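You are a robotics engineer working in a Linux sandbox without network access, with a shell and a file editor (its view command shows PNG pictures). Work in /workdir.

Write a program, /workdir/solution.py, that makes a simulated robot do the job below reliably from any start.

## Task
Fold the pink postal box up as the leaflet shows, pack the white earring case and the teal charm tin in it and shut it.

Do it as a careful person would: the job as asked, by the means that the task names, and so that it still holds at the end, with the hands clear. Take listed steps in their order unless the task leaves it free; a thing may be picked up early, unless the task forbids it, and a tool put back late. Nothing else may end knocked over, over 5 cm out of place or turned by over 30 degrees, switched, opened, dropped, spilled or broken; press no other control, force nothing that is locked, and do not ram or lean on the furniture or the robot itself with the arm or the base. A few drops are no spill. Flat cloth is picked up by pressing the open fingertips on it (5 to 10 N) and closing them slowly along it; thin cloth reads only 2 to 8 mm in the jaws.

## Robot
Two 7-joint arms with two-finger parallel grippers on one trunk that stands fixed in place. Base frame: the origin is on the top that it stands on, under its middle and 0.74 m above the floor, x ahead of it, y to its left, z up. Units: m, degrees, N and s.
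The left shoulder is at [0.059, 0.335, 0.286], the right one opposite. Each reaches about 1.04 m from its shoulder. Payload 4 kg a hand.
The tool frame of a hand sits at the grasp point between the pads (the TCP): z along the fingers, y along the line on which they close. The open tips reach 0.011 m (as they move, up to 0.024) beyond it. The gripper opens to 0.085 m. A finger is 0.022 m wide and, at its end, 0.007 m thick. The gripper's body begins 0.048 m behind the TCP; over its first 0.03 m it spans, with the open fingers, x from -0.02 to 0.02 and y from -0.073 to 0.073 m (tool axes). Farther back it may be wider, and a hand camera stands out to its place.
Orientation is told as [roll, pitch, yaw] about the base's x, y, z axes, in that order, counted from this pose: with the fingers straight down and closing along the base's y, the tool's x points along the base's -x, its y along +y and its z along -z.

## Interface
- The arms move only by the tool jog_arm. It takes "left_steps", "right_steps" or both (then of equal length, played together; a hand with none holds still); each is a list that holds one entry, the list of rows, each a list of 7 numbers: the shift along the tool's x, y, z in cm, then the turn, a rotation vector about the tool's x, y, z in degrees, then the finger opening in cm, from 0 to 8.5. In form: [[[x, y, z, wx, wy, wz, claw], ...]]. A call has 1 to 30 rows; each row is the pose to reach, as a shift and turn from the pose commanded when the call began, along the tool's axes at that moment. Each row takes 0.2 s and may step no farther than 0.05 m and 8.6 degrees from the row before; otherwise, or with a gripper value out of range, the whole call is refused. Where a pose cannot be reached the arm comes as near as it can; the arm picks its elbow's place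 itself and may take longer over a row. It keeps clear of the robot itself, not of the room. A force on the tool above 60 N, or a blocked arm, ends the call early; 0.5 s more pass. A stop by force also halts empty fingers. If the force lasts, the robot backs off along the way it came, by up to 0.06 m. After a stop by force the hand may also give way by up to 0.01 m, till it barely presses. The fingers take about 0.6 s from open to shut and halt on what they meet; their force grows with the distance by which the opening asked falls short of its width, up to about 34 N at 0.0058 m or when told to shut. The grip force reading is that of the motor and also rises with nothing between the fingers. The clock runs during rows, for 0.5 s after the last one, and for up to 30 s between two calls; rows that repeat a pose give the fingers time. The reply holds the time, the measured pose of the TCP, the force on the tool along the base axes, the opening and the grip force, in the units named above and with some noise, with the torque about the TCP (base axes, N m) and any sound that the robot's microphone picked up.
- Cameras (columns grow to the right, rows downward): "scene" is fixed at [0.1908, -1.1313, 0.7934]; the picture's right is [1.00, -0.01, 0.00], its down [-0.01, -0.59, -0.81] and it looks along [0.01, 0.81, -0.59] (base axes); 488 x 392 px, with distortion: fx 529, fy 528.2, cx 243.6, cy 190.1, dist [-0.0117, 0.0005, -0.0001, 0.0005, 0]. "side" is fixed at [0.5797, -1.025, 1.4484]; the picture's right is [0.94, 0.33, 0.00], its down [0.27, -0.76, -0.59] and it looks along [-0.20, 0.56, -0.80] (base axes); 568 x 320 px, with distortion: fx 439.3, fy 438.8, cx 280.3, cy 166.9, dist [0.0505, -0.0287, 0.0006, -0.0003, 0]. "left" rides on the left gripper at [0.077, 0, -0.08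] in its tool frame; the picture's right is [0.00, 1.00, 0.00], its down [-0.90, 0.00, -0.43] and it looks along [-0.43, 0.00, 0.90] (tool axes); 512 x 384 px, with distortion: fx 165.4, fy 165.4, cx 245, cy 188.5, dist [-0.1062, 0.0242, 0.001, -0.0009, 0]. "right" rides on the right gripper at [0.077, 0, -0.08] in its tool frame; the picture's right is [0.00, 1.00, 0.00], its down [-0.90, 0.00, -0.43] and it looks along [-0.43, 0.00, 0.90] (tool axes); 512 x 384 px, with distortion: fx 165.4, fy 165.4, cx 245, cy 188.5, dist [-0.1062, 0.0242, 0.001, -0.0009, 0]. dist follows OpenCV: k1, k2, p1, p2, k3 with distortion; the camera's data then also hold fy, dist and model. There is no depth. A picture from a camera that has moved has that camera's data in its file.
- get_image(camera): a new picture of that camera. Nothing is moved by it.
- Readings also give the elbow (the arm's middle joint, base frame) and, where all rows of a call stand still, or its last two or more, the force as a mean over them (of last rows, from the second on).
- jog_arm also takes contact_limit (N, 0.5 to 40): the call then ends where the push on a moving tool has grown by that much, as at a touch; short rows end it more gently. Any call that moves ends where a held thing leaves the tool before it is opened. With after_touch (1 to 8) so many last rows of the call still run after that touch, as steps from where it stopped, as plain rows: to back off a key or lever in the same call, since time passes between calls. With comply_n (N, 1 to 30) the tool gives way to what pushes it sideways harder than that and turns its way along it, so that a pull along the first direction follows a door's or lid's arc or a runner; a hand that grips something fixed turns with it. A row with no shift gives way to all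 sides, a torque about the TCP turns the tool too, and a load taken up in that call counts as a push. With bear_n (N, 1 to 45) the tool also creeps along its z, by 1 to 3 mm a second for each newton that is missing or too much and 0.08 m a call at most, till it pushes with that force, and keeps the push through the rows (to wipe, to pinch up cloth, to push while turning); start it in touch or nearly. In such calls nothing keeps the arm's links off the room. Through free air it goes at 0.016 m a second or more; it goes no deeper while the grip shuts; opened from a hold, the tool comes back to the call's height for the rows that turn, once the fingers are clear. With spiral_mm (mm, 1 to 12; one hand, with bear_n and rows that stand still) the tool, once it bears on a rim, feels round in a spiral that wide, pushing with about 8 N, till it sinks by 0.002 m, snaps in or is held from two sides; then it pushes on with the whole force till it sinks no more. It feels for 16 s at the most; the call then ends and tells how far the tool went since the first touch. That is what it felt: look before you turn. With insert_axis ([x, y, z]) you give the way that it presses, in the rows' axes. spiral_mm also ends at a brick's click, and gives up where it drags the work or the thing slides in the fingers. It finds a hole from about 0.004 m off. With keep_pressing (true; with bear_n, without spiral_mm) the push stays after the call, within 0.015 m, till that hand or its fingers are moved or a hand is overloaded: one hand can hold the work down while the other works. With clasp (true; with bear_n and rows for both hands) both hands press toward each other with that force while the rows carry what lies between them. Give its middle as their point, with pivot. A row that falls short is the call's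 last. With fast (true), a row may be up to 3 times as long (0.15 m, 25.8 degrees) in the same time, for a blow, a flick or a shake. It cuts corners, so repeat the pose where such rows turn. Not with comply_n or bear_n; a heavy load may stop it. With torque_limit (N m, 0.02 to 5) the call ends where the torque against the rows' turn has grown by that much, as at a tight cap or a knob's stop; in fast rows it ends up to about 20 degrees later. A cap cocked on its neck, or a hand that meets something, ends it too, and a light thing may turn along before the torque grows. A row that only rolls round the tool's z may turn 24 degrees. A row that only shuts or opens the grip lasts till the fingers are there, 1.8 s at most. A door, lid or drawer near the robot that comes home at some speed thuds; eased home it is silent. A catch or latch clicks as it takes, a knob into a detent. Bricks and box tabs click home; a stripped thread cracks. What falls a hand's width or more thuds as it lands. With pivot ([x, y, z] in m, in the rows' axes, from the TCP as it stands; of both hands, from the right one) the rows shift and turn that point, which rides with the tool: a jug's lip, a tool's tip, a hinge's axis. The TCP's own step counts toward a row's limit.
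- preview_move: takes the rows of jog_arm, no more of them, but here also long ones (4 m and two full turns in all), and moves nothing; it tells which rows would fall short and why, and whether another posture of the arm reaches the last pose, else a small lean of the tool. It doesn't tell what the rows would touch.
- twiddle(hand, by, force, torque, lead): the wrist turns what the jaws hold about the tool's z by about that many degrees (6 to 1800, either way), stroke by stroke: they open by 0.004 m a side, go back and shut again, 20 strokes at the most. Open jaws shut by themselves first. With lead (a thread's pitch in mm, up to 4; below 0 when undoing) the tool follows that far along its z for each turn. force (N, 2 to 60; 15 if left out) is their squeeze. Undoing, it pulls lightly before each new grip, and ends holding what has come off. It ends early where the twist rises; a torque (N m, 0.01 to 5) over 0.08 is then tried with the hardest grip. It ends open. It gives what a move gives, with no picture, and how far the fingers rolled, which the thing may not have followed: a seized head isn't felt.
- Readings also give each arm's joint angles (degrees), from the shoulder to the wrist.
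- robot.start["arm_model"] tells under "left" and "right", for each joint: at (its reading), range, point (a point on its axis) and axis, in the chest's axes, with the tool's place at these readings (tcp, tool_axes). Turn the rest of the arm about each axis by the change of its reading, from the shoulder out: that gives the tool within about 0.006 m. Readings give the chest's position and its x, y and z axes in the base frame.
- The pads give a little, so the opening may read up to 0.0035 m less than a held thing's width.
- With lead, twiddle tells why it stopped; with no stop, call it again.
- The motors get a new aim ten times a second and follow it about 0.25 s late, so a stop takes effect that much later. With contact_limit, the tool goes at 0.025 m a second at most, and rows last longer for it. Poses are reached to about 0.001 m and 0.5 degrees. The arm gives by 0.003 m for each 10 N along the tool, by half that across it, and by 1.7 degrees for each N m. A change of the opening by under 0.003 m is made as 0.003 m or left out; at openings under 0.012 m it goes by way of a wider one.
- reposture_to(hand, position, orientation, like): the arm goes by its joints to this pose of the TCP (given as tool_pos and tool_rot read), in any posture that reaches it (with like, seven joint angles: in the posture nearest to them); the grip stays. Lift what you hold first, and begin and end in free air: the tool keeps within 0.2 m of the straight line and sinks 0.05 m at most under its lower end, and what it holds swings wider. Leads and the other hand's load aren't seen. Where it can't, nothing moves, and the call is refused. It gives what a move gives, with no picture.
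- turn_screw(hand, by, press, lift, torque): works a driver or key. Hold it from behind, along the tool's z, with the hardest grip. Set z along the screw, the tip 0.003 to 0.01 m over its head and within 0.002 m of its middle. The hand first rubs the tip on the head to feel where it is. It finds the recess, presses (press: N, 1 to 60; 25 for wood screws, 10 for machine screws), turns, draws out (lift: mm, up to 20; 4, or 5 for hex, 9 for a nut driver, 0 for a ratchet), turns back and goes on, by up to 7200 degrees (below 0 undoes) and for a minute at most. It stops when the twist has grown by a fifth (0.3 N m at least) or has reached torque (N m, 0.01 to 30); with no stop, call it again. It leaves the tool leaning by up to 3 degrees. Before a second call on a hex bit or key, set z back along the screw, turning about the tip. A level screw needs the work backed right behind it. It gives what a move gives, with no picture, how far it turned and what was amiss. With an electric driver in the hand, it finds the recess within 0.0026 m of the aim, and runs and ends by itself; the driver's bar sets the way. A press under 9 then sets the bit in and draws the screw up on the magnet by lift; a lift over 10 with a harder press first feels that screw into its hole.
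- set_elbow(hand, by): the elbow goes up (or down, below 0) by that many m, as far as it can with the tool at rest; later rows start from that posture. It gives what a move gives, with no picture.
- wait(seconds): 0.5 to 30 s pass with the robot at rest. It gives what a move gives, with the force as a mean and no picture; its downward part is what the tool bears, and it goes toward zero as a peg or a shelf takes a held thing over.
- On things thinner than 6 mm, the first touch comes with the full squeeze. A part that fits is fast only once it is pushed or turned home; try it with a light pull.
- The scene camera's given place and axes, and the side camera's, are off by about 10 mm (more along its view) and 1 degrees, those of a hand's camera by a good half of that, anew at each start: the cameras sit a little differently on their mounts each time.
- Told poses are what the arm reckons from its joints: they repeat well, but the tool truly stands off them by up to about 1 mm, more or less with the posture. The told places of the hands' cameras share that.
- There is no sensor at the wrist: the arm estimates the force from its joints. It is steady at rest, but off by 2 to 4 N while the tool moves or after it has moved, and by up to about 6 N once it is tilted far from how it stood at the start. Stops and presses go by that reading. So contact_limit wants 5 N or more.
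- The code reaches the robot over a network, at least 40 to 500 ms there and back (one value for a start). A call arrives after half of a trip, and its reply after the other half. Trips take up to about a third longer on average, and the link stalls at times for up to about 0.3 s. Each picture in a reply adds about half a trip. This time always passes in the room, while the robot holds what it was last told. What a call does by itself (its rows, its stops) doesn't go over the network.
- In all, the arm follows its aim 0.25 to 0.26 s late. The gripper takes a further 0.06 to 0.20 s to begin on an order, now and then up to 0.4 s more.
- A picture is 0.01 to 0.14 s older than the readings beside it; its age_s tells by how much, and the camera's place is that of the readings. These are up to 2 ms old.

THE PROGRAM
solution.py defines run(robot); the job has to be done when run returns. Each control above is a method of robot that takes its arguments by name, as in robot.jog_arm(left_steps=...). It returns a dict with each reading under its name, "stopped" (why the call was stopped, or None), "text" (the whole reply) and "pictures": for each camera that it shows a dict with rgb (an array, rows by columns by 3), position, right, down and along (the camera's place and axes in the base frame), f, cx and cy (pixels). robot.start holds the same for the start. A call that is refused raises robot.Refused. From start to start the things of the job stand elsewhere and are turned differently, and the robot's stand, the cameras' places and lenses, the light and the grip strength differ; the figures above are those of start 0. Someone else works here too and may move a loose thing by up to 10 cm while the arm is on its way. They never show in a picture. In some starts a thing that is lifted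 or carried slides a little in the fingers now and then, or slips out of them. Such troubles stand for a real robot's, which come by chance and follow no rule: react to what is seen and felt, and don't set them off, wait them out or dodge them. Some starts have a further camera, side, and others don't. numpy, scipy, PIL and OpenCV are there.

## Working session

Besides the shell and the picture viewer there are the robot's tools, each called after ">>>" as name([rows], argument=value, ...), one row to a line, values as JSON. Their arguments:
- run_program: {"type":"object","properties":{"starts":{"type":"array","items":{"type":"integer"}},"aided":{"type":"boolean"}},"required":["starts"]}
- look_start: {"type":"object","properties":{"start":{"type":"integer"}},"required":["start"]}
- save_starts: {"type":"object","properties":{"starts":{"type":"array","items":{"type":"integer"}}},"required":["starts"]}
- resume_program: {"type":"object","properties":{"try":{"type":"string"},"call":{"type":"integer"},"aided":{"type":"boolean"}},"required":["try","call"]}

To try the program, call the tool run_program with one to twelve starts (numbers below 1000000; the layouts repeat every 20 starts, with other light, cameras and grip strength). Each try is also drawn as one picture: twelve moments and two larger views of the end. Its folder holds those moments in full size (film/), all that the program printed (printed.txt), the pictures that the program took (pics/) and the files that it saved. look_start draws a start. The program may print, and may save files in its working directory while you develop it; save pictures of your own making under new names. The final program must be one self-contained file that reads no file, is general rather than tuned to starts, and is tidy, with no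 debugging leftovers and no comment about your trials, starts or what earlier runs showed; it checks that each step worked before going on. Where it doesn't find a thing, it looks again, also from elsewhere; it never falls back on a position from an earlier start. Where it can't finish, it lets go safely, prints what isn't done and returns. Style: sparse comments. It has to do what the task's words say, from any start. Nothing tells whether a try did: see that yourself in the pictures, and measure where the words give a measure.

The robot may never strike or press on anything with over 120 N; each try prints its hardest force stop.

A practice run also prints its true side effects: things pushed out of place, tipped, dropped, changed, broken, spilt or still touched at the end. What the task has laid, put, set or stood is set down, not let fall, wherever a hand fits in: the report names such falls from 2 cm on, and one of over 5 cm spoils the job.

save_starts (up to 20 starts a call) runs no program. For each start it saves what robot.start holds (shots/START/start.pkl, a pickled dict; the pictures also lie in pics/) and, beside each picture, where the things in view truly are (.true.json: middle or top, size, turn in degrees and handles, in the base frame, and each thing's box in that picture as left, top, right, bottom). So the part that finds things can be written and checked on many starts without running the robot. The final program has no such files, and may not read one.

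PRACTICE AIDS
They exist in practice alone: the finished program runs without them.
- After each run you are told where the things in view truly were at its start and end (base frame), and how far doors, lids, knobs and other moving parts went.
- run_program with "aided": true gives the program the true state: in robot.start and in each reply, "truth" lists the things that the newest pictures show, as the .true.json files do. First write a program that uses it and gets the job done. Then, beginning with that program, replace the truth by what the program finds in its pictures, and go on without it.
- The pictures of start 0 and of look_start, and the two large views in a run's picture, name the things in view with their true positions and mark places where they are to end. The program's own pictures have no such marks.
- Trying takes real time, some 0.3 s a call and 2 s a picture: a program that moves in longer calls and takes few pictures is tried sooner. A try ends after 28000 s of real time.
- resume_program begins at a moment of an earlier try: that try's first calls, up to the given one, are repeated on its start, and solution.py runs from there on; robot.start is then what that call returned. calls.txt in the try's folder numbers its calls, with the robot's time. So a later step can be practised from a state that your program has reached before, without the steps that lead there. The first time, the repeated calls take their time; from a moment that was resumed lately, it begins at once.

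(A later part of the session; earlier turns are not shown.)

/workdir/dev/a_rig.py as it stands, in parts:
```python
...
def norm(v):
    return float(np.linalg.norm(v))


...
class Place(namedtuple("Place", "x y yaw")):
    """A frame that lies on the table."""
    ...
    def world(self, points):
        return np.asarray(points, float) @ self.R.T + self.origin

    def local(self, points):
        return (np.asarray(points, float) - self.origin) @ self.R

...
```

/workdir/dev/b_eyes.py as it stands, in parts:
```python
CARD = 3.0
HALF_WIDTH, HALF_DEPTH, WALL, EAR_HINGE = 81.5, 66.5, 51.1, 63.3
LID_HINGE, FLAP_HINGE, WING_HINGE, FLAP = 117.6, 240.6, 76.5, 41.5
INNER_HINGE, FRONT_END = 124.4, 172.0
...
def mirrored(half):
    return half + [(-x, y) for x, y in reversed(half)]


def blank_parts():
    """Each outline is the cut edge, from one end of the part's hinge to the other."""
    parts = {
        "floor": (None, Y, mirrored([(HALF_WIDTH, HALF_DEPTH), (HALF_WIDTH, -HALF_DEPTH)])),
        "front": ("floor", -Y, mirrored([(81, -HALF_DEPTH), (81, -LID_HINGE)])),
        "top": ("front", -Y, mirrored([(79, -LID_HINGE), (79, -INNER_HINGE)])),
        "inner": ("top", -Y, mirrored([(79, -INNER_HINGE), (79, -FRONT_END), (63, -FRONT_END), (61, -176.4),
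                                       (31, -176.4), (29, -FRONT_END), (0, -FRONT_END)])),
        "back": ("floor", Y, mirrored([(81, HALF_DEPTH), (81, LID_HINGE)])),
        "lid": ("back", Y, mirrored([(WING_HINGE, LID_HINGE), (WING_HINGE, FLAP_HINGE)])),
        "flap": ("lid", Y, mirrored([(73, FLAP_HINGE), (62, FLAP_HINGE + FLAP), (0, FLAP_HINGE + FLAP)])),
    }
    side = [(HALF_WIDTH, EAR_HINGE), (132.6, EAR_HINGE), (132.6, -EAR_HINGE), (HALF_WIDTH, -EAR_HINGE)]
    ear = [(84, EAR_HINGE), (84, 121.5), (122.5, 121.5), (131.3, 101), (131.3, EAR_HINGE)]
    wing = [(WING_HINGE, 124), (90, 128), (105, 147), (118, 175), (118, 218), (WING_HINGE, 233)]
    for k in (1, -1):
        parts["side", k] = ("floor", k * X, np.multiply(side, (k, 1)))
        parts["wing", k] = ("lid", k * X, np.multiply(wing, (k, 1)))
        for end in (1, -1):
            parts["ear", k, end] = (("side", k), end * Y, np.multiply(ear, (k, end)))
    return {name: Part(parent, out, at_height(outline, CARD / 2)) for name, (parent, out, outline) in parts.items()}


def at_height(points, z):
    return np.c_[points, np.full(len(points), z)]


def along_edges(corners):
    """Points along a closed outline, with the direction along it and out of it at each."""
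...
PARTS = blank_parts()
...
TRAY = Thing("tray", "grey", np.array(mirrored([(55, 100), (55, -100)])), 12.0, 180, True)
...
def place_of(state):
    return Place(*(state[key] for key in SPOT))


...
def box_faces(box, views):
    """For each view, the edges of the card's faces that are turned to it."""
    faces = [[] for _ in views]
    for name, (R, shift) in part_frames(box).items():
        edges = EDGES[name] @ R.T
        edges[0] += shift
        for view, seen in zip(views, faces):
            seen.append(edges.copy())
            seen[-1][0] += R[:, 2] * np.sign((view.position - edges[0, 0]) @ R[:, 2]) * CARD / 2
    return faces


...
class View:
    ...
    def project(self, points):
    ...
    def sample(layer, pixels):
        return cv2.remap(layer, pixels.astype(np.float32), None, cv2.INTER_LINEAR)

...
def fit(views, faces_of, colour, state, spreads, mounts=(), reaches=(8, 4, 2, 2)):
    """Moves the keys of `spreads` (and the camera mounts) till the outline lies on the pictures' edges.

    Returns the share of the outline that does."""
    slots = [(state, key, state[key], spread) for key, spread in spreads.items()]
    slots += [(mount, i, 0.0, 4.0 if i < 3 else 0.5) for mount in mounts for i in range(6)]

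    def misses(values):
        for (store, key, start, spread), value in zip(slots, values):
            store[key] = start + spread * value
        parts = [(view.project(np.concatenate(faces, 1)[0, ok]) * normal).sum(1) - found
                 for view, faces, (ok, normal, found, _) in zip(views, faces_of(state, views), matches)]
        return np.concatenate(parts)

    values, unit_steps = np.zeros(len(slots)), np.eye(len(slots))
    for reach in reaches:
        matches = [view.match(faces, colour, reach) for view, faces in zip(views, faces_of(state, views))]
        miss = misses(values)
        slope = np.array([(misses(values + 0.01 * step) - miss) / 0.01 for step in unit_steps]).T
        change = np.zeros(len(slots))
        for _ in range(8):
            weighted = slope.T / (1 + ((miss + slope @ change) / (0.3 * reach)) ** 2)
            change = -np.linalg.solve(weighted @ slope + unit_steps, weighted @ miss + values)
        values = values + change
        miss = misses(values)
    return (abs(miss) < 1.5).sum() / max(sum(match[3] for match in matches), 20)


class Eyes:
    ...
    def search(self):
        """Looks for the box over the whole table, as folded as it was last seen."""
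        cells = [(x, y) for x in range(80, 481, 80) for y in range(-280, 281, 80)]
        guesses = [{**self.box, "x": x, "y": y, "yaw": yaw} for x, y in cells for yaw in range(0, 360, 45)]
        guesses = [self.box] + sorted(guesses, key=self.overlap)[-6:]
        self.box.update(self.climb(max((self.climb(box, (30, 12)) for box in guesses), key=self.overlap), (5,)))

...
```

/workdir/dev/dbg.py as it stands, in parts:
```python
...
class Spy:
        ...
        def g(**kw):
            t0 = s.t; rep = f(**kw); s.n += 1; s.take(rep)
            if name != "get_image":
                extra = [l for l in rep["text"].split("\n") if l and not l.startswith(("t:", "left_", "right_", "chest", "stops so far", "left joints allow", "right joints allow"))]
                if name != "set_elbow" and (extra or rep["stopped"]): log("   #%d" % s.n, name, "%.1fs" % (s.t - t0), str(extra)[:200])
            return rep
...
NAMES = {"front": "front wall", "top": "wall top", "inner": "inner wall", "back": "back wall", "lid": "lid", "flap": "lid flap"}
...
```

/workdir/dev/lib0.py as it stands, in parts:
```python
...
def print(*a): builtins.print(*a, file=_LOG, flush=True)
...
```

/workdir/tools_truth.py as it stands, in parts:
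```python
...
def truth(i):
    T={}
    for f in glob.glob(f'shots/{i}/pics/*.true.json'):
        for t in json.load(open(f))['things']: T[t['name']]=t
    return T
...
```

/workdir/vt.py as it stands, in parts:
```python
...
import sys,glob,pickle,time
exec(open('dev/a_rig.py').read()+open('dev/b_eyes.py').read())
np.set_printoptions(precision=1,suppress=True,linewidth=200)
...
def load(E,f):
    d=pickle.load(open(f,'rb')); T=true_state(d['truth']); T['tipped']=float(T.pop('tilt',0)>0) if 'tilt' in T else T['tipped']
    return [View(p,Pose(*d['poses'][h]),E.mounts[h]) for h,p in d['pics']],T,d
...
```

View /workdir/start0/pics/000_scene.png

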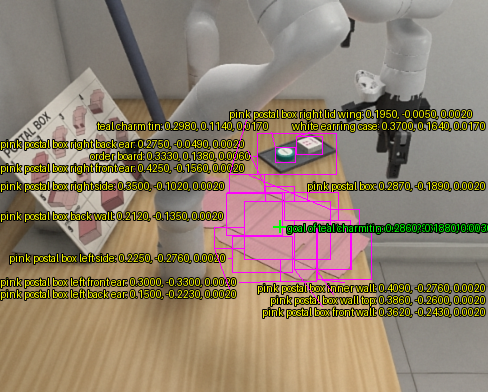

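View /workdir/v/f073.png

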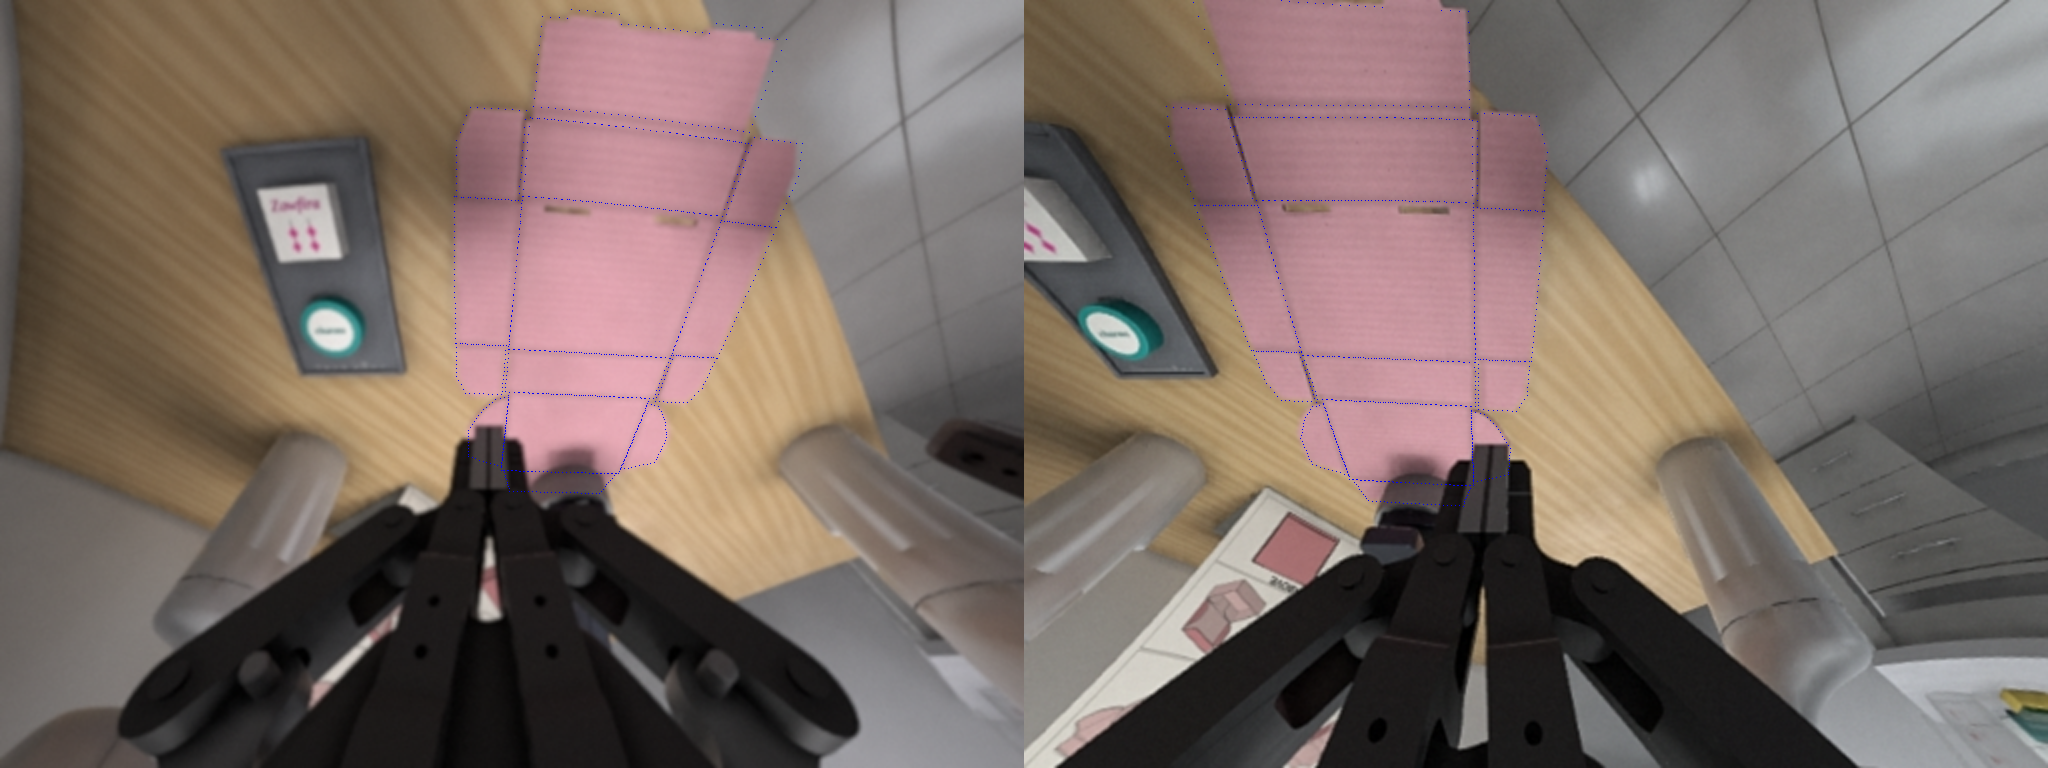

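```bash
cd /workdir && python3 vt.py data/045_5 t; python3 vt.py data/045_6 t
```

```text
007  a0.83 -0.8,1.7,-0.8   | -0.2,0.3,0,z-0 a0.85 | 0.0,-1.5,0,z4 a0.81 | 0.6,-0.5,-0,z8 a0.92 3s
    [ 5.6 -2.9 -7.4  0.1  0.8 -0.6] [ 8.9 -4.3 14.9 -0.2  0.7 -1. ]
032  a0.86 0.6,1.9,-0.9   | 0.3,-0.8,-1,z-0 a0.73 | -0.5,-1.3,-0,z6 a0.97 | none a0.18 0s
042  a0.91 -0.5,-0.0,-0.6   0s
053  a0.90 -0.4,-0.9,-0.6   0s
063  a0.88 0.3,-1.3,-0.7   0s
073  a0.84 -0.4,-0.8,-0.5   0s
078  a0.88 0.3,0.1,0.2   | -0.8,1.1,1,z-0 a0.91 | -1.2,-0.7,1,z8 a0.98 | -1.5,0.0,0,z8 a0.98 1s
    [ 2.2  0.4 -7.1 -0.6  0.4 -0.4] [ 7.1 -1.6 14.1 -0.7  0.2 -0.2]
109  a0.96 0.2,1.4,0.1 s+:81/81  0s
124  a0.88 0.3,2.4,0.0 s-:79/81  0s
136  a0.88 0.1,2.6,0.2 e+-:81/83  1s
148  a0.79 0.1,1.5,0.2 e+-:86/83 e--:88/84  1s
166  a0.76 3.0,1.4,0.1 front:0/6 e+-:88/83 e--:89/84  0s
181  a0.83 -2.5,2.1,0.0 front:39/41 e+-:89/83 e--:88/84  0s
202  a0.82 0.1,1.5,0.1   0s
212  a0.81 -0.9,-0.7,0.3   0s
224  a0.85 -1.0,0.0,0.3 e-+:88/88  0s
236  a0.87 -0.9,0.0,0.3 e++:88/88  1s
250  a0.80 -1.0,0.3,0.0 back:41/43  1s
265  a0.83 -0.9,0.1,0.5 e++:83/87 w-:80/83  1s
279  a0.85 -1.7,-0.3,-0.2 w+:82/83 e++:84/87  0s
294  a0.85 -1.2,0.4,0.3 flap:59/60  | -1.4,2.6,0,z-0 a0.76 | -1.7,-0.5,0,z8 a0.98 | -4.4,2.4,0,z5 a0.86 1s
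305  a0.85 -1.4,0.6,0.3 back:40/40 w+:79/83 e++:82/87  | -2.5,3.1,0,z-0 a0.70 | -2.1,-0.3,1,z7 a0.98 | none a0.24 1s
311  a0.90 -1.9,0.8,-0.1 w+:66/83  | -1.5,1.6,0,z-0 a0.81 | -2.3,0.2,1,z7 a0.99 | -2.5,0.4,-0,z8 a1.00 1s
325  a0.85 -1.6,0.4,0.6 w+:79/83 e++:84/87 e-+:89/86  | -2.5,2.9,0,z-0 a0.74 | -0.3,1.0,-1,z4 a0.97 | none a0.17 1s
330  a0.91 -2.0,0.9,-0.0 w+:65/83 e-+:89/86  | -1.5,1.6,0,z-0 a0.82 | -2.6,-1.0,-0,z-0 a0.97 | -2.4,0.4,-0,z8 a1.00 1s
343  a0.83 -1.2,0.5,0.5 w+:78/83 e++:84/87 e-+:91/86  | -2.1,3.0,0,z-0 a0.78 | -1.0,1.1,-0,z3 a0.97 | -6.0,0.4,0,z-0 a0.72 1s
008  a0.89 2.4,1.3,0.1   | -0.2,1.2,-1,z-0 a0.97 | 0.9,-0.6,-0,z8 a0.97 | 0.7,0.2,0,z10 a1.00 3s
    [ 1.4 -4.7 -1.1 -0.1  1.  -0.7] [-1.  -6.4  0.6  0.1  0.2 -0.4]
031  a0.95 2.9,1.5,0.0   | 3.4,3.9,-0,z-0 a0.70 | -0.6,2.2,-0,z6 a0.99 | -0.3,5.2,0,z4 a0.68 1s
041  a0.95 2.8,1.2,0.1   0s
051  a0.93 2.4,0.7,-0.1   0s
061  a0.95 2.5,1.2,-0.2   0s
066  a0.89 1.5,0.9,0.1   | 1.8,-0.3,1,z-0 a0.66 | -0.4,-2.2,1,z9 a0.95 | -0.5,-1.0,-0,z10 a1.00 1s
    [-1.9 -5.   1.3 -0.1  0.4 -0.7] [ 0.3 -4.8  1.8 -0.1  0.3 -0.3]
096  a0.93 1.4,1.1,0.2 s+:82/82  1s
111  a0.91 1.6,-1.3,0.2 s+:79/82 s-:83/81  0s
123  a0.82 1.1,2.4,0.1 e+-:84/83  1s
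136  a0.85 1.3,0.4,0.2 e+-:87/83 e--:83/84  1s
153  a0.78 -1.5,0.0,0.3 front:39/41 e+-:86/83  1s
174  a0.84 1.4,-0.3,-0.0   0s
185  a0.73 0.6,0.3,0.3   0s
197  a0.81 0.6,0.0,0.3 e-+:88/88  1s
209  a0.90 0.5,0.1,0.2 e++:88/88  1s
223  a0.85 -0.1,-0.7,0.3 back:41/42  1s
238  a0.85 0.2,-0.1,0.4 e++:85/87 w-:81/84  0s
252  a0.89 -0.3,-0.7,0.8 w+:83/84 e++:84/87  1s
267  a0.87 -0.3,-0.3,0.2 flap:60/62  | 3.2,1.8,0,z-0 a0.62 | -0.3,-1.3,1,z8 a0.95 | -0.9,-0.1,-0,z9 a1.00 1s
278  a0.90 0.0,-0.1,0.2 back:40/39 e++:84/87  | 4.3,2.7,-0,z-0 a0.55 | -0.5,-1.9,1,z8 a0.95 | none a0.12 1s
283  a0.95 -0.1,0.9,0.1 w+:78/84 w-:91/84  | 3.5,0.7,-0,z-0 a0.58 | -0.4,-0.7,1,z7 a0.96 | -0.5,-0.1,-0,z9 a1.00 1s
295  a0.90 0.3,-0.0,0.3 w+:81/84 e-+:91/87  | 4.7,2.7,0,z-0 a0.51 | -0.1,-0.4,1,z2 a0.96 | -2.4,1.6,-0,z6 a0.77 1s
300  a0.96 0.2,1.2,-0.1 w+:78/84 w-:91/84 e-+:91/87  | 3.4,-0.6,0,z-0 a0.69 | 1.6,0.6,1,z3 a0.95 | -0.4,-0.3,0,z9 a1.00 1s
313  a0.91 0.2,0.1,0.2 w+:81/84 e-+:92/87  | 4.7,2.7,0,z-0 a0.54 | -0.0,-0.4,1,z2 a0.96 | -0.8,-0.9,0,z0 a0.62 1s
```

```bash
cd /workdir && python3 - <<'E'
import json,glob
f=glob.glob('shots/0/pics/*scene.true.json')[0]
d=json.load(open(f))
for t in (d['things'] if isinstance(d,dict) else d): print({k:v for k,v in t.items() if k not in('box',)})
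E
cat > outl.py <<'E'
from vt import *
import sys
# ortho mosaic in box frame using true poses and fitted mounts
acc=0;wt=0
xs=np.arange(-140,140,0.25); ys=np.arange(290,-185,-0.25)
G=np.stack(np.meshgrid(xs,ys,[3.0]),-1)[:,:,0]
res={}
for D in sys.argv[1:]:
    E=Eyes(None); F=sorted(glob.glob(D+'/*.pkl')); L=[load(E,f) for f in F]
    L=[l for l in L if max(abs(l[1][k]) for k in NAMES)<3]
    views=[v for l in L for v in l[0]]; boxes=[l[1] for l in L for v in l[0]]
    faces=lambda st,vs:[box_faces(b,[v])[0] for b,v in zip(boxes,vs)]
    a=fit(views,faces,'pink',{}, {},E.mounts.values(),(10,6,3,2,2))
    print(D,a,E.mounts)
    for v,b in zip(views,boxes):
        P=place_of(b).world(G); px=v.project(P)
        sc=np.linalg.norm(np.gradient(px,axis=0),axis=2)*np.linalg.norm(np.gradient(px,axis=1),axis=2)
        w=v.sample(v.clear,px)*sc**2
        acc=acc+v.sample(v.colours['pink'],px)*w; wt=wt+w
m=acc/(wt+1e-12); np.save('/tmp/m.npy',m)
m=(acc+acc[:,::-1])/(wt+wt[:,::-1]+1e-12)
im=cv2.cvtColor((m*255).astype(np.uint8),cv2.COLOR_GRAY2BGR)
for p in PARTS.values():
    o=p.outline; cv2.polylines(im,[np.round(np.c_[(o[:,0]+140)*4,(290-o[:,1])*4]).astype(np.int32)],True,(0,0,255),1)
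cv2.imwrite('v/outl.png',np.rot90(im[:,560:]))
C=max(cv2.findContours((m>.5).astype(np.uint8),cv2.RETR_EXTERNAL,cv2.CHAIN_APPROX_NONE)[0],key=len)
C=cv2.approxPolyDP(C,3,True)[:,0]
print([(x/4-140,290-y/4) for x,y in C.tolist() if x>560])
E
python3 outl.py data/045_5 data/045_6
```

```text
{'name': 'pink postal box', 'centre': [0.287, -0.189, 0.002], 'size': [0.163, 0.133, 0.003], 'yaw': 54.0, 'tilt': 0, 'foot_top_z': [0.0, 0.003]}
{'name': 'white earring case', 'centre': [0.37, 0.164, 0.017], 'size': [0.052, 0.052, 0.018], 'yaw': -55.0, 'tilt': 0, 'foot_top_z': [0.008, 0.026]}
{'name': 'pink postal box inside', 'top': [0.286, -0.188, 0.003], 'size': [0.136, 0.096], 'yaw': 54.0}
{'name': 'teal charm tin', 'centre': [0.298, 0.114, 0.017], 'size': [0.054, 0.054, 0.017], 'yaw': -55.0, 'tilt': 0, 'foot_top_z': [0.008, 0.025]}
{'name': 'pink postal box inner wall', 'centre': [0.409, -0.276, 0.002], 'handles': [[0.423, -0.286, 0.002]], 'moves': 'turns', 'axis': [-0.58, -0.81, 0.0], 'pivot': [0.388, -0.262, 0.002], 'now': -0.0, 'shut_open': [90.0, 0.0]}
{'name': 'pink postal box wall top', 'centre': [0.386, -0.26, 0.002], 'moves': 'turns', 'axis': [-0.58, -0.81, 0.0], 'pivot': [0.383, -0.258, 0.002], 'now': -0.0, 'shut_open': [90.0, 0.0]}
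{'name': 'pink postal box front wall', 'centre': [0.362, -0.243, 0.002], 'moves': 'turns', 'axis': [-0.58, -0.81, 0.0], 'pivot': [0.341, -0.228, 0.002], 'now': -0.0, 'shut_open': [90.0, 0.0]}
{'name': 'pink postal box right front ear', 'centre': [0.425, -0.156, 0.002], 'handles': [[0.441, -0.173, 0.002]], 'moves': 'turns', 'axis': [-0.58, -0.81, 0.0], 'pivot': [0.401, -0.138, 0.002], 'now': -0.0, 'shut_open': [90.0, 0.0]}
{'name': 'pink postal box left front ear', 'centre': [0.3, -0.33, 0.002], 'handles': [[0.325, -0.335, 0.002]], 'moves': 'turns', 'axis': [-0.58, -0.81, 0.0], 'pivot': [0.276, -0.314, 0.002], 'now': -0.0, 'shut_open': [90.0, 0.0]}
{'name': 'pink postal box right side', 'centre': [0.35, -0.102, 0.002], 'moves': 'turns', 'axis': [0.81, -0.58, 0.0], 'pivot': [0.335, -0.123, 0.002], 'now': -0.0, 'shut_open': [90.0, 0.0]}
{'name': 'order board', 'centre': [0.333, 0.138, 0.006], 'size': [0.11, 0.2, 0.012], 'yaw': -55.0, 'tilt': 0, 'foot_top_z': [0.0, 0.012]}
{'name': 'pink postal box left side', 'centre': [0.225, -0.276, 0.002], 'moves': 'turns', 'axis': [-0.81, 0.58, 0.0], 'pivot': [0.24, -0.255, 0.002], 'now': -0.0, 'shut_open': [90.0, 0.0]}
{'name': 'pink postal box back wall', 'centre': [0.212, -0.135, 0.002], 'moves': 'turns', 'axis': [0.58, 0.81, 0.0], 'pivot': [0.233, -0.15, 0.002], 'now': -0.0, 'shut_open': [90.0, 0.0]}
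{'name': 'pink postal box right back ear', 'centre': [0.275, -0.049, 0.002], 'handles': [[0.255, -0.039, 0.002]], 'moves': 'turns', 'axis': [0.58, 0.81, 0.0], 'pivot': [0.299, -0.065, 0.002], 'now': 0.0, 'shut_open': [90.0, 0.0]}
{'name': 'pink postal box left back ear', 'centre': [0.15, -0.223, 0.002], 'handles': [[0.138, -0.202, 0.002]], 'moves': 'turns', 'axis': [0.58, 0.81, 0.0], 'pivot': [0.173, -0.24, 0.002], 'now': 0.0, 'shut_open': [90.0, 0.0]}
{'name': 'pink postal box right lid wing', 'centre': [0.195, -0.005, 0.002], 'handles': [[0.195, 0.015, 0.002]], 'moves': 'turns', 'axis': [0.81, -0.58, 0.0], 'pivot': [0.186, -0.022, 0.002], 'now': 0.0, 'shut_open': [90.0, 0.0]}
data/045_5 0.8944578313253012 {'left': array([ 3. ,  1.1, -8. , -0.5,  0.5, -0.5]), 'right': array([ 7.5, -1.9, 14.6, -0.6,  0.4, -0.2])}
data/045_6 0.8835291177205699 {'left': array([-1.3, -3.3,  1.9, -0.3,  0.5, -1.1]), 'right': array([ 0.7, -3.2,  2. , -0.2,  0.2, -0.2])}
[(24.25, -172.0), (31.25, -175.0), (57.0, -175.25), (64.5, -172.25), (72.5, -172.0), (75.5, -169.5), (79.0, -119.5), (82.25, -117.5), (85.75, -121.0), (89.0, -122.0), (119.0, -121.25), (121.75, -119.0), (130.0, -100.5), (130.0, -66.75), (132.0, -55.0), (131.5, 54.75), (129.5, 67.5), (129.0, 101.5), (124.0, 114.25), (118.5, 121.0), (87.75, 122.25), (85.25, 121.25), (82.0, 116.75), (78.25, 120.5), (79.5, 124.0), (85.25, 126.25), (90.75, 130.5), (101.5, 141.75), (110.5, 155.5), (116.5, 167.25), (118.5, 175.25), (118.75, 204.0), (117.75, 214.5), (116.0, 217.5), (108.75, 220.5), (107.75, 222.0), (81.0, 232.0), (78.0, 234.25), (69.5, 245.75), (61.0, 278.0), (59.0, 282.25), (55.75, 284.25), (50.5, 284.5), (49.25, 282.75), (42.0, 281.25), (36.75, 276.25), (36.25, 272.75), (29.5, 260.25), (29.5, 258.0), (35.0, 247.25), (33.0, 242.0), (30.5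, 240.75), (31.0, 236.75), (21.75, 230.0), (1.0, 225.25)]
```

View /workdir/v/outl.png

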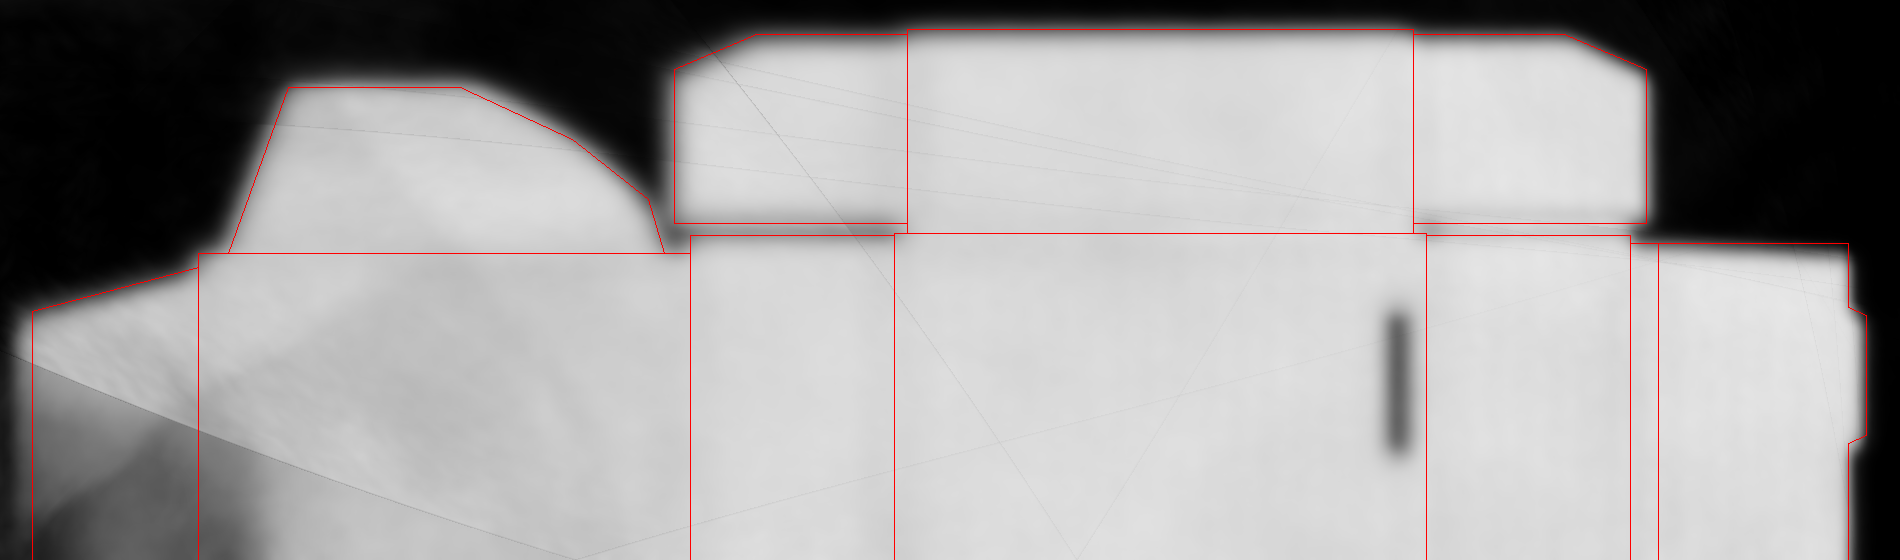

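```bash
cd /workdir && cp dev/b_eyes.py /tmp/b_old.py && python3 - <<'E'
s=open('dev/b_eyes.py').read()
s=s.replace("""mirrored([(79, -INNER_HINGE), (79, -FRONT_END), (63, -FRONT_END), (61, -176.4),
                                       (31, -176.4), (29, -FRONT_END), (0, -FRONT_END)])""","""mirrored([(79, -INNER_HINGE), (76, -FRONT_END), (62, -FRONT_END), (59, -175.6),
                                       (29, -175.6), (26, -FRONT_END)])""")
s=s.replace("mirrored([(73, FLAP_HINGE), (62, FLAP_HINGE + FLAP), (0, FLAP_HINGE + FLAP)])","mirrored([(71.5, FLAP_HINGE), (61, FLAP_HINGE + FLAP)])")
s=s.replace("[(84, EAR_HINGE), (84, 121.5), (122.5, 121.5), (131.3, 101), (131.3, EAR_HINGE)]","[(84, EAR_HINGE), (84, 122), (122, 122), (130.6, 101), (130.6, EAR_HINGE)]")
s=s.replace("[(WING_HINGE, 124), (90, 128), (105, 147), (118, 175), (118, 218), (WING_HINGE, 233)]","[(WING_HINGE, 122), (90, 129), (104, 144), (118.3, 171), (118.3, 217.5), (WING_HINGE, 233.5)]")
s=s.replace("4.0 if i < 3 else 0.5) for mount in mounts for i in range(6)]","spread) for mount in mounts for i, spread in enumerate((5, 5, 10, 0.5, 0.5, 0.5))]")
open('dev/b_eyes.py','w').write(s)
E
cat > vs.sh <<'E'
for d in "$@"; do python3 vt.py $d > /tmp/vs.txt; python3 - <<'P'
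import re,numpy as np
L=[l for l in open('/tmp/vs.txt')]
R=[(l[:3],*map(float,re.search(r'a([\d.]+) (\S+),(\S+),(\S+)',l).groups())) for l in L if l[0]!=' ']
A=np.array([r[1:] for r in R]); k=[i for i,l in enumerate(L) if l[0]==' '][-1]-2
print('agree %.2f min %.2f'%(A[:,0].mean(),A[:,0].min()),'rms',np.sqrt((A[k:,1:]**2).mean(0)).round(2),'max',abs(A[k:,1:]).max(0),'mean',A[k:,1:].mean(0).round(1),[r[0] for r in R[k:] if max(abs(r[2]),abs(r[3]))>1.6],'LOST'*sum('LOST' in l for l in L))
P
done
E
sh vs.sh data/045_5 data/045_6
cp dev/b_eyes.py /tmp/b1.py
python3 - <<'E'
s=open('/workdir/dev/b_eyes.py').read()
s=s.replace("""            seen[-1][0] += R[:, 2] * np.sign((view.position - edges[0, 0]) @ R[:, 2]) * CARD / 2
""","""            sight = view.position - edges[0]
            seen[-1][0] -= np.outer(np.sign((sight * edges[2]).sum(1) * (sight @ R[:, 2])), R[:, 2]) * CARD / 2
""")
open('/workdir/dev/b_eyes.py','w').write(s)
E
sh vs.sh data/045_5 data/045_6
```

```text
agree 0.89 min 0.79 rms [1.54 0.82 0.19] max [3.2 1.4 0.4] mean [-0.9  0.7  0. ] ['166', '181', '311', '325', '330'] 
agree 0.91 min 0.76 rms [0.86 0.69 0.24] max [1.5 1.6 0.7] mean [0.7 0.3 0.2] [] 
agree 0.85 min 0.62 rms [1.42 0.85 0.26] max [3.4 2.4 0.6] mean [-1.1  0.2  0.1] ['181', '202', '212', '305', '311', '325', '330', '343'] LOST
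agree 0.90 min 0.71 rms [0.98 0.9  0.3 ] max [2.1 2.6 0.8] mean [0.6 0.4 0.2] ['153', '185'] 
```

```bash
cd /workdir && cp /tmp/b1.py dev/b_eyes.py; cat runs/045_start5/log.txt | cut -c1-170; tail -12 runs/045_start6/log.txt; tail -22 runs/043_start12/log.txt | cut -c1-170; sed -n '/^def run/,$p' runs/043_start12/solution.py | tail -42
```

```text
   # STAGE 1 0
#23 LOOK t=33 84,-147,2,40   F-0,1,-1 F-0,-1,0
tray [274.  63. -86.]
#25 tray 5.7 t=39 84,-147,2,40   F-2,0,2 F-0,0,-0
#26 tray 5.7 t=43 84,-147,2,40   F-2,1,1 F0,1,-0
#32 LOOK t=50 84,-147,2,40   F-1,2,-1 F-0,-2,0
#36 dragged t=61 209,-112,2,52   F-4,0,7 F-1,-1,1
#42 LOOK t=67 209,-112,2,52   F-1,0,-1 F0,-1,2
#47 dragged t=77 245,-97,2,54   F-2,-1,6 F1,-1,-0
#53 LOOK t=83 246,-97,2,54   F-2,1,-0 F0,-1,1
#57 dragged t=94 274,-16,2,80  rbe=1 F0,-3,7 F-2,-4,10
#63 LOOK t=100 274,-16,2,80   F-1,1,-1 F2,0,0
#67 dragged t=108 275,-4,2,86   F1,-1,6 F-3,-7,9
#73 LOOK t=114 274,-3,2,86   F-1,1,0 F1,-2,-0
#95 LOOK t=141 274,-3,2,86   F-0,-0,-1 F-1,-0,-0
   # STAGE 2 95
#99 lift t=153 274,-5,2,86  rs=45 F1,8,4 F-3,-5,20
#100 under t=154 274,-5,2,86  rs=27 F-0,1,-0 F-3,-5,20
#102 held t=163 274,-5,2,86  rbe=-8 rfe=-8 rs=139 F0,4,5 F-3,-5,20
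#109 LOOK t=171 274,-5,2,86  rbe=-0 rfe=-0 rs=81 F-2,0,1 F-1,1,0
#114 lift t=183 275,-3,1,87  ls=43 F-1,4,15 F1,-6,6
#115 under t=184 275,-3,2,87  ls=26 F-2,4,15 F0,-1,2
#117 held t=194 275,-3,2,87  lbe=-9 lfe=-9 ls=139 F-1,3,15 F0,-6,9
#124 LOOK t=202 275,-4,2,87  lbe=-0 lfe=-0 ls=81 F-2,0,-2 F1,-1,-0
#129 held t=215 275,-3,2,87  rfe=144 rs=78 F-0,1,-2 F-2,-4,16
#136 LOOK t=224 275,-4,2,87  rfe=83 rs=81 F1,1,-1 F0,0,0
#141 held t=238 275,-4,2,87  lfe=145 ls=78 F-2,3,12 F2,-0,1
#148 LOOK t=248 275,-4,2,87  lfe=84 ls=81 F-1,-1,-2 F1,-2,1
   # STAGE 3 148
#155 lift t=265 275,-4,1,86  fw=6 iw=-1 wt=-1 F-4,3,25 F-1,-1,1
#156 under t=266 275,-4,1,86   F-3,3,25 F-0,0,2
#158 held t=274 275,-4,1,86   F-3,3,25 F2,-2,0
#166 LOOK t=284 275,-4,2,86   F-2,1,-1 F2,-0,1
#170 lift t=295 275,-4,1,86  fw=46 iw=5 wt=5 F-4,2,24 F0,-1,1
#171 under t=297 275,-4,1,86  fw=21 iw=1 wt=0 F-4,2,24 F1,-2,3
#173 held t=304 275,-4,1,86  fw=91 iw=5 lfe=91 ls=80 rfe=91 rs=80 wt=6 F-3,2,24 F3,-2,2
#181 LOOK t=314 275,-4,2,86  fw=41 iw=1 lfe=84 rfe=83 wt=0 F-0,0,-2 F2,0,-0
#185 25 t=324 275,-4,2,86  fw=91 iw=6 lfe=92 rfe=92 rs=79 wt=8 F-2,2,24 F5,-2,2
#186 90 t=327 275,-4,1,86  fw=92 iw=15 lfe=107 ls=82 rfe=107 rs=82 wt=59 F-2,2,24 F2,-2,12
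#187 150 t=330 275,-4,1,86  fw=88 iw=49 lfe=90 ls=90 rfe=90 rs=90 wt=97 F-2,2,24 F-0,-1,5
#188 low t=332 275,-4,1,86  iw=54 F-2,2,24 F-2,-2,3
#189 w 27.0 t=333 275,-4,2,86  iw=63 F-2,2,24 F1,0,1
#190 w 23.9 t=334 275,-5,2,86 1 iw=74 wt=89 F-2,2,24 F0,0,0
#191 w 14.8 t=336 275,-5,2,86  fw=89 iw=103 ls=88 rs=88 wt=71 F-2,3,24 F2,-1,0
#192 w 9.1 t=337 275,-5,2,86  iw=110 F-3,3,23 F4,-2,0
#193 w 9.1 t=338 275,-5,1,86   F-3,3,23 F1,-2,1
   #196 jog_arm 1.6s ['heard: click, click']
#196 press t=344 275,-5,1,86  iw=98 wt=81 F-3,3,23 F-3,-5,16
#202 LOOK t=351 275,-5,2,86   F-2,0,0 F-0,-0,1
   # STAGE 4 202
#204 grip 9.5 t=357 274,-5,2,86  iw=99 F0,1,-1 F0,-0,1
#206 slid 9.5 t=364 197,0,3,-90   F0,1,-1 F1,1,0
#212 LOOK t=372 197,0,2,-90   F-1,0,-0 F-1,0,1
#217 held t=387 197,0,2,-90  iw=98 lbe=151 F-0,1,-0 F0,-3,14
#224 LOOK t=395 197,0,2,-90  lbe=88 F-1,1,-0 F-0,1,0
#229 held t=409 197,0,2,-90  rbe=151 F-0,2,11 F2,0,1
#236 LOOK t=417 197,0,2,-90  rbe=88 F-1,0,-0 F-0,-1,0
#238 grip 9.5 t=423 198,0,2,-90  iw=100 F-0,1,-0 F0,-2,2
#244 slid 9.5 t=451 217,0,49,-90 45 bw=45 lbe=86 rbe=87 F-0,1,-0 F0,-2,2
#250 LOOK t=458 215,-1,47,-90 43 bw=43 iw=98 F-1,1,-0 F1,0,-1
   # STAGE 5 250
#255 lift t=471 215,-1,47,-90 43 llw=42 F1,10,5 F-2,-6,19
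#256 under t=473 215,-1,47,-90 43 llw=25 F-1,1,2 F-2,-7,19
#258 held t=482 215,-1,47,-91 43 llw=142 F-1,1,2 F-2,-6,18
#265 LOOK t=490 215,-1,47,-91 43 llw=83 F-1,1,0 F2,-1,0
#269 lift t=501 215,0,47,-91 43 rlw=42 F-4,3,18 F1,-8,6
#270 under t=502 215,0,47,-91 43 rlw=25 F-4,3,18 F1,-0,2
#272 held t=511 216,0,47,-90 43 rlw=142 F-4,2,18 F-1,-4,6
#279 LOOK t=519 216,0,47,-90 43 rlw=83 F-2,0,-1 F4,-1,1
#283 lift t=530 215,0,47,-91 43 lf=44 F-4,3,23 F5,-3,6
#284 under t=532 215,0,47,-91 43 lf=26 F-4,3,23 F0,-1,2
#286 held t=538 215,0,47,-91 43 lf=112 F-4,3,23 F4,-1,5
#294 LOOK t=548 215,0,47,-91 43  F-1,1,0 F1,-1,1
   # STAGE 6 294
#297 grip 9.5 t=556 216,1,47,-91 43 iw=99 F-0,0,1 F1,0,4
#299 slid 9.5 t=561 251,-100,2,-103  bw=40 F-0,0,1 F1,-0,-1
#305 LOOK t=569 250,-100,2,-103  lf=60 F-1,1,-0 F1,-0,1
earring case [335. 240. -90.]
#315 grip 51.3 t=587 250,-100,2,-103   F-0,0,-1 F0,-1,2
#318 down 51.3 t=593 250,-100,1,-103  iw=98 F-0,-0,-0 F1,-1,2
#325 LOOK t=601 250,-100,2,-103   F-0,0,0 F0,-2,1
charm tin [247. 240. -90.]
#333 grip 54.0 t=615 250,-100,2,-103   F-2,0,0 F0,-1,1
#336 down 54.0 t=621 250,-100,1,-103   F1,1,-1 F0,-1,2
#343 LOOK t=630 249,-100,2,-103   F-1,-0,-0 F0,-1,1
   # STAGE 7 343
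#350 start t=642 250,-100,2,-103   F1,2,13 F1,-1,2
#351 48 t=647 249,-100,3,-103 2 bw=90 fw=90 lfe=90 llw=85 l=45 rbe=90 rfe=90 rlw=85 F-0,2,11 F4,-2,2
#352 stop t=650 248,-101,2,-104  l=44 F-2,1,-0 F3,-2,2
#353 63 t=651 249,-101,2,-105  llw=87 l=61 rlw=87 F-0,0,1 F2,-0,3
#355 tuck t=657 250,-102,2,-108  lbe=90 lfe=90 lf=92 F-2,3,7 F4,-1,4
#356 82 t=659 250,-102,1,-108  fw=90 iw=96 l=69 lf=97 wt=83 F-3,3,6 F11,-7,26
   #358 jog_arm 2.0s ['stopped in row 5 (right hand): the force on the tool passed its limit at 64 N (the readings are from after the stop); the commanded pose is now the
   # FAILED stopped in row 5 (right hand): the force on the tool passed its limit at 64 N (the readings are from after the stop); the commanded pose is now the measured o
#303 grip 53.9 t=569 250,-101,2,-103   F-1,1,-1 F1,1,-0
#306 down 53.9 t=575 250,-101,2,-103   F-0,-1,0 F1,2,-1
#313 LOOK t=584 250,-101,2,-103   F-2,-0,-0 F-0,-1,-0
   # STAGE 7 313
#319 start t=596 250,-101,2,-103   F-2,1,14 F-1,-0,-0
#320 48 t=601 250,-101,2,-103 1 bw=90 lfe=91 llw=85 l=46 rbe=90 rlw=85 F-3,-0,12 F3,0,1
#321 stop t=603 248,-101,2,-104  lfe=90 l=45 F-3,1,1 F1,-1,1
#322 63 t=606 249,-102,2,-104  llw=87 l=62 rlw=87 F-2,1,0 F2,0,1
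#324 tuck t=611 251,-103,2,-107  lbe=90 lf=94 F-4,3,8 F0,-0,1
#325 82 t=614 251,-103,1,-107  iw=95 l=69 lf=98 wt=84 F-3,3,8 F9,-5,24
   #327 jog_arm 2.0s ['stopped in row 5 (right hand): the force on the tool passed its limit at 65 N (the readings are from after the stop); the commanded pose is now the measured one']
   # FAILED stopped in row 5 (right hand): the force on the tool passed its limit at 65 N (the readings are from after the stop); the commanded pose is now the measured one
#6 grip 9.6 t=302 198,-3,2,-94  bw=41 fw=90 iw=99 lbe=87 lfe=90 llw=82 ls=89 rbe=88 rfe=90 rs=89 wt=82 F-0,-1,0 F-1,0,-1
#7 slid 9.6 t=304 242,-70,2,-120  l=4 F-0,-1,0 F-0,-0,-1
#14 start t=318 241,-70,2,-120  bw=39 iw=98 lf=62 rlw=82 F-1,4,18 F-0,0,1
#15 60 t=321 241,-70,2,-120  bw=64 fw=90 l=6 lf=63 rfe=90 F-1,4,18 F0,0,-0
#16 35 t=323 241,-70,3,-120 1 bw=90 l=33 rbe=90 F-3,5,18 F3,-1,1
#17 48 t=324 241,-70,2,-120  llw=86 l=47 rlw=86 F-2,4,17 F1,0,-0
#18 free t=326 240,-70,2,-120  fw=90 l=46 rfe=90 F-1,-1,1 F-0,0,1
#19 63 t=327 229,-63,2,-122  llw=87 l=55 rlw=87 F-1,-2,0 F-0,0,2
#20 tuck t=328 230,-63,2,-123  l=54 lf=70 F-2,1,-0 F2,1,4
#21 tuck t=329 231,-63,2,-123  lf=89 F-1,1,0 F2,1,3
#22 tuck t=330 231,-64,2,-124  lf=105 F-3,1,-1 F2,0,4
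#23 tuck t=331 231,-64,2,-124  fw=90 lf=106 rfe=90 F-3,2,10 F2,0,4
#25 lid70 t=332 231,-64,2,-124  l=61 lf=114 F-3,2,10 F4,-2,2
#26 lid78 t=333 231,-64,2,-124  l=69 lf=119 F-3,2,10 F3,-4,7
#27 lid84 t=334 231,-64,1,-124  fw=90 l=71 rfe=90 F-4,3,11 F6,-5,18
#30 press t=343 228,-61,2,-126  lbe=90 l=93 lf=88 rlw=88 F0,-1,0 F0,-0,8
#33 end t=348 227,-61,2,-126   F-0,-1,-1 F-1,-0,-1
#34 end t=368 227,-61,2,-126   F-0,-1,-1 F-1,-1,-1
def run(robot):
    S = Spy(robot); J = Job(S); A = J.arms; J.note = S.show; G = Place(200, 0, -90)
    S.get_image(camera="left"); B = J.box = S.place(G); h = "right"
    def loc(): J.box = S.place(G)
    try:
        A.fly({"left": BASE.hand([300, 200, 150], 0)}); G = Place(240, -70, -120)
        A.fly({h: B.hand([0, -63, 200], 180)})
        J.slide_box(h, G); loc()
        J.shut()
        A.wait(3); S.get_image(camera="left"); S.show("end")
        A.wait(20); S.show("end")
    except Failed as e: log("FAILED", e)
```

```bash
cd /workdir && python3 - <<'E'
from tools_truth import truth
import numpy as np
exec(open('dev/a_rig.py').read()+open('dev/b_eyes.py').read())
for i in range(20):
    T=truth(i); g=lambda n:[t for t in T.values() if t['name']==n][0]
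    t=g('order board'); P=Place(1000*t['centre'][0],1000*t['centre'][1],t['yaw']); b=g('pink postal box')
    pts=Place(250,-100,-103).local(P.world(along_edges(at_height(TRAY.outline,0))[0]))
    gap=np.linalg.norm(np.maximum(abs(pts[:,:2])-[83,68],0),axis=1).min()
    print(i,'tray',np.round(P),'gap %.0f'%gap,'box',np.round(np.array(b['centre'][:2])*1000),b['yaw'],[np.round(P.local(np.array(g(n)['centre'])*1000)[:2]).tolist() for n in ('white earring case','teal charm tin')],b['size'])
E
grep -n -A12 " 150 " runs/045_start6/log.txt | cut -c1-150; cat runs/045_start6/printed.txt | head -20; cat kin.py | head -30; cat mont.py
```

```text
0 tray [333. 138. -55.] gap 56 box [ 287. -189.] 54.0 [[-0.0, 45.0], [-0.0, -42.0]] [0.163, 0.133, 0.003]
1 tray [210. 117.  94.] gap 65 box [ 252. -139.] 90.0 [[0.0, 45.0], [-0.0, -43.0]] [0.163, 0.133, 0.003]
2 tray [264.  94.  52.] gap 17 box [ 203. -154.] 92.0 [[-0.0, 46.0], [-0.0, -42.0]] [0.163, 0.133, 0.003]
3 tray [229. 167. -78.] gap 107 box [303. -97.] 107.0 [[0.0, 45.0], [0.0, -43.0]] [0.163, 0.133, 0.003]
4 tray [261. 120. 107.] gap 46 box [ 307. -156.] 112.0 [[0.0, 46.0], [-1.0, -43.0]] [0.163, 0.133, 0.003]
5 tray [274.  63. -86.] gap 7 box [  84. -147.] 40.0 [[-1.0, 45.0], [-0.0, -43.0]] [0.163, 0.133, 0.003]
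6 tray [157. 157. 126.] gap 102 box [202. -68.] 114.0 [[0.0, 44.0], [-0.0, -43.0]] [0.163, 0.133, 0.003]
7 tray [ 271.   48. -107.] gap 5 box [ 256. -202.] 84.0 [[-0.0, 45.0], [-0.0, -43.0]] [0.163, 0.133, 0.003]
8 tray [228. 108.  76.] gap 58 box [ 303. -129.] 78.0 [[0.0, 45.0], [0.0, -43.0]] [0.163, 0.133, 0.003]
9 tray [266. 196. 131.] gap 96 box [ 238. -120.] 92.0 [[-0.0, 45.0], [0.0, -43.0]] [0.163, 0.133, 0.003]
10 tray [331. 160.  92.] gap 110 box [294. -85.] 109.0 [[1.0, 45.0], [-1.0, -43.0]] [0.163, 0.133, 0.003]
11 tray [ 394.   63. -149.] gap 46 box [ 216. -129.] 31.0 [[0.0, 45.0], [-1.0, -43.0]] [0.163, 0.133, 0.003]
12 tray [267. 260.  68.] gap 202 box [213.  51.] 87.0 [[0.0, 45.0], [-1.0, -43.0]] [0.163, 0.133, 0.003]
13 tray [ 481.  115. -133.] gap 154 box [ 258. -109.] 27.0 [[-1.0, 45.0], [-0.0, -42.0]] [0.163, 0.133, 0.003]
14 tray [ 257.  126. -176.] gap 27 box [ 243. -137.] 110.0 [[0.0, 45.0], [-0.0, -43.0]] [0.163, 0.133, 0.003]
15 tray [264. -12.  37.] gap 0 box [ 133. -197.] 50.0 [[0.0, 45.0], [0.0, -43.0]] [0.163, 0.133, 0.003]
16 tray [369.   9. 119.] gap 0 box [ 161. -151.] 36.0 [[0.0, 46.0], [0.0, -43.0]] [0.163, 0.133, 0.003]
17 tray [299. 140.   3.] gap 51 box [ 266. -162.] 101.0 [[0.0, 45.0], [-0.0, -43.0]] [0.163, 0.133, 0.003]
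18 tray [319. 167. 104.] gap 98 box [ 295. -139.] 113.0 [[-0.0, 44.0], [-0.0, -43.0]] [0.163, 0.133, 0.003]
19 tray [272. 132.  36.] gap 41 box [ 253. -165.] 91.0 [[0.0, 44.0], [-0.0, -43.0]] [0.163, 0.133, 0.003]
35:#160 150 t=284 274,-3,1,91  fw=90 iw=44 lfe=90 ls=90 rfe=90 rs=90 wt=98 F-4,1,26 F-2,0,5
36-#161 low t=286 274,-3,1,91  iw=52 F-4,1,26 F-1,-0,2
37-#162 w 28.8 t=287 274,-3,2,91  fw=89 iw=60 wt=97 F-4,1,26 F3,-1,0
38-#163 w 25.7 t=289 274,-3,2,91  iw=68 wt=93 F-4,1,27 F4,-0,0
39-#164 w 22.9 t=290 274,-3,2,91  iw=78 lfe=90 wt=86 F-4,1,26 F2,-2,-0
40-#165 w 17.0 t=292 274,-3,1,91  iw=97 ls=89 rs=89 wt=74 F-4,1,26 F2,-1,0
41-#166 w 14.9 t=293 274,-3,1,91  iw=103 wt=71 F-4,1,26 F-0,-3,0
42-#174 LOOK t=305 274,-2,2,91  iw=100 wt=79 F-1,-0,-0 F-0,0,0
43-   # STAGE 4 174
44-#177 grip 9.6 t=312 273,-2,2,91  fw=90 F-2,-0,-1 F0,0,-1
45-#179 slid 9.6 t=320 197,-2,2,-90  wt=80 F-2,-0,-1 F-0,0,0
46-#185 LOOK t=328 196,-2,2,-90   F0,0,-1 F0,1,-0
47-#190 held t=342 196,-2,2,-90  iw=99 lbe=152 F0,-0,-0 F-1,-0,14
import pickle, types, numpy as np
exec(open('dev/a_rig.py').read())
def fk(M,q,chest=(0,0,286)):
    R=np.eye(3); t=np.zeros(3); P=[];Ax=[]
    for i in range(7):
        p=np.array(M['point'][i])*1000; a=np.array(M['axis'][i])
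        P.append(R@p+t+chest); Ax.append(R@a)
        Ri=rot(a,q[i]-M['at'][i]); t=t+R@(p-Ri@p); R=R@Ri
    return Pose(R@np.array(M['tcp'])*1000+t+chest, R@np.array(M['tool_axes']).T,0),np.array(P),np.array(Ax)
if __name__=='__main__':
    np.set_printoptions(precision=1,suppress=True)
    for i in (3,12):
        s=pickle.load(open(f'shots/{i}/start.pkl','rb')); A=Arms(types.SimpleNamespace(start=s))
        for h in HANDS:
            for q in ([20,30,0,110,20,50,70],[-40,30,0,120,-60,30,-120]):
                print(h,q,A.posture(h,fk(s['arm_model'][h],q)[0]))
    for i in range(20):
        s=pickle.load(open(f'shots/{i}/start.pkl','rb')); print(i,*[(np.round(s[h+'_joint angles']).astype(int).tolist(),np.round(s[h+'_tool_pos'],2).tolist(),round(s[h+'_tool_rot'][2])) for h in HANDS])
import sys
from PIL import Image, ImageDraw
# usage: mont.py out cols scale files...
out,cols,sc=sys.argv[1],int(sys.argv[2]),float(sys.argv[3]); fs=sys.argv[4:]
ims=[Image.open(f).convert('RGB') for f in fs]
ims=[i.resize((int(i.width*sc),int(i.height*sc)),Image.LANCZOS) for i in ims]
w=max(i.width for i in ims);h=max(i.height for i in ims)
W=Image.new('RGB',(w*cols,h*((len(ims)+cols-1)//cols)))
for k,i in enumerate(ims):
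    ImageDraw.Draw(i).text((3,3),fs[k].split('/')[-1],fill=(255,255,0)); W.paste(i,(w*(k%cols),h*(k//cols)))
W.save(out)
```

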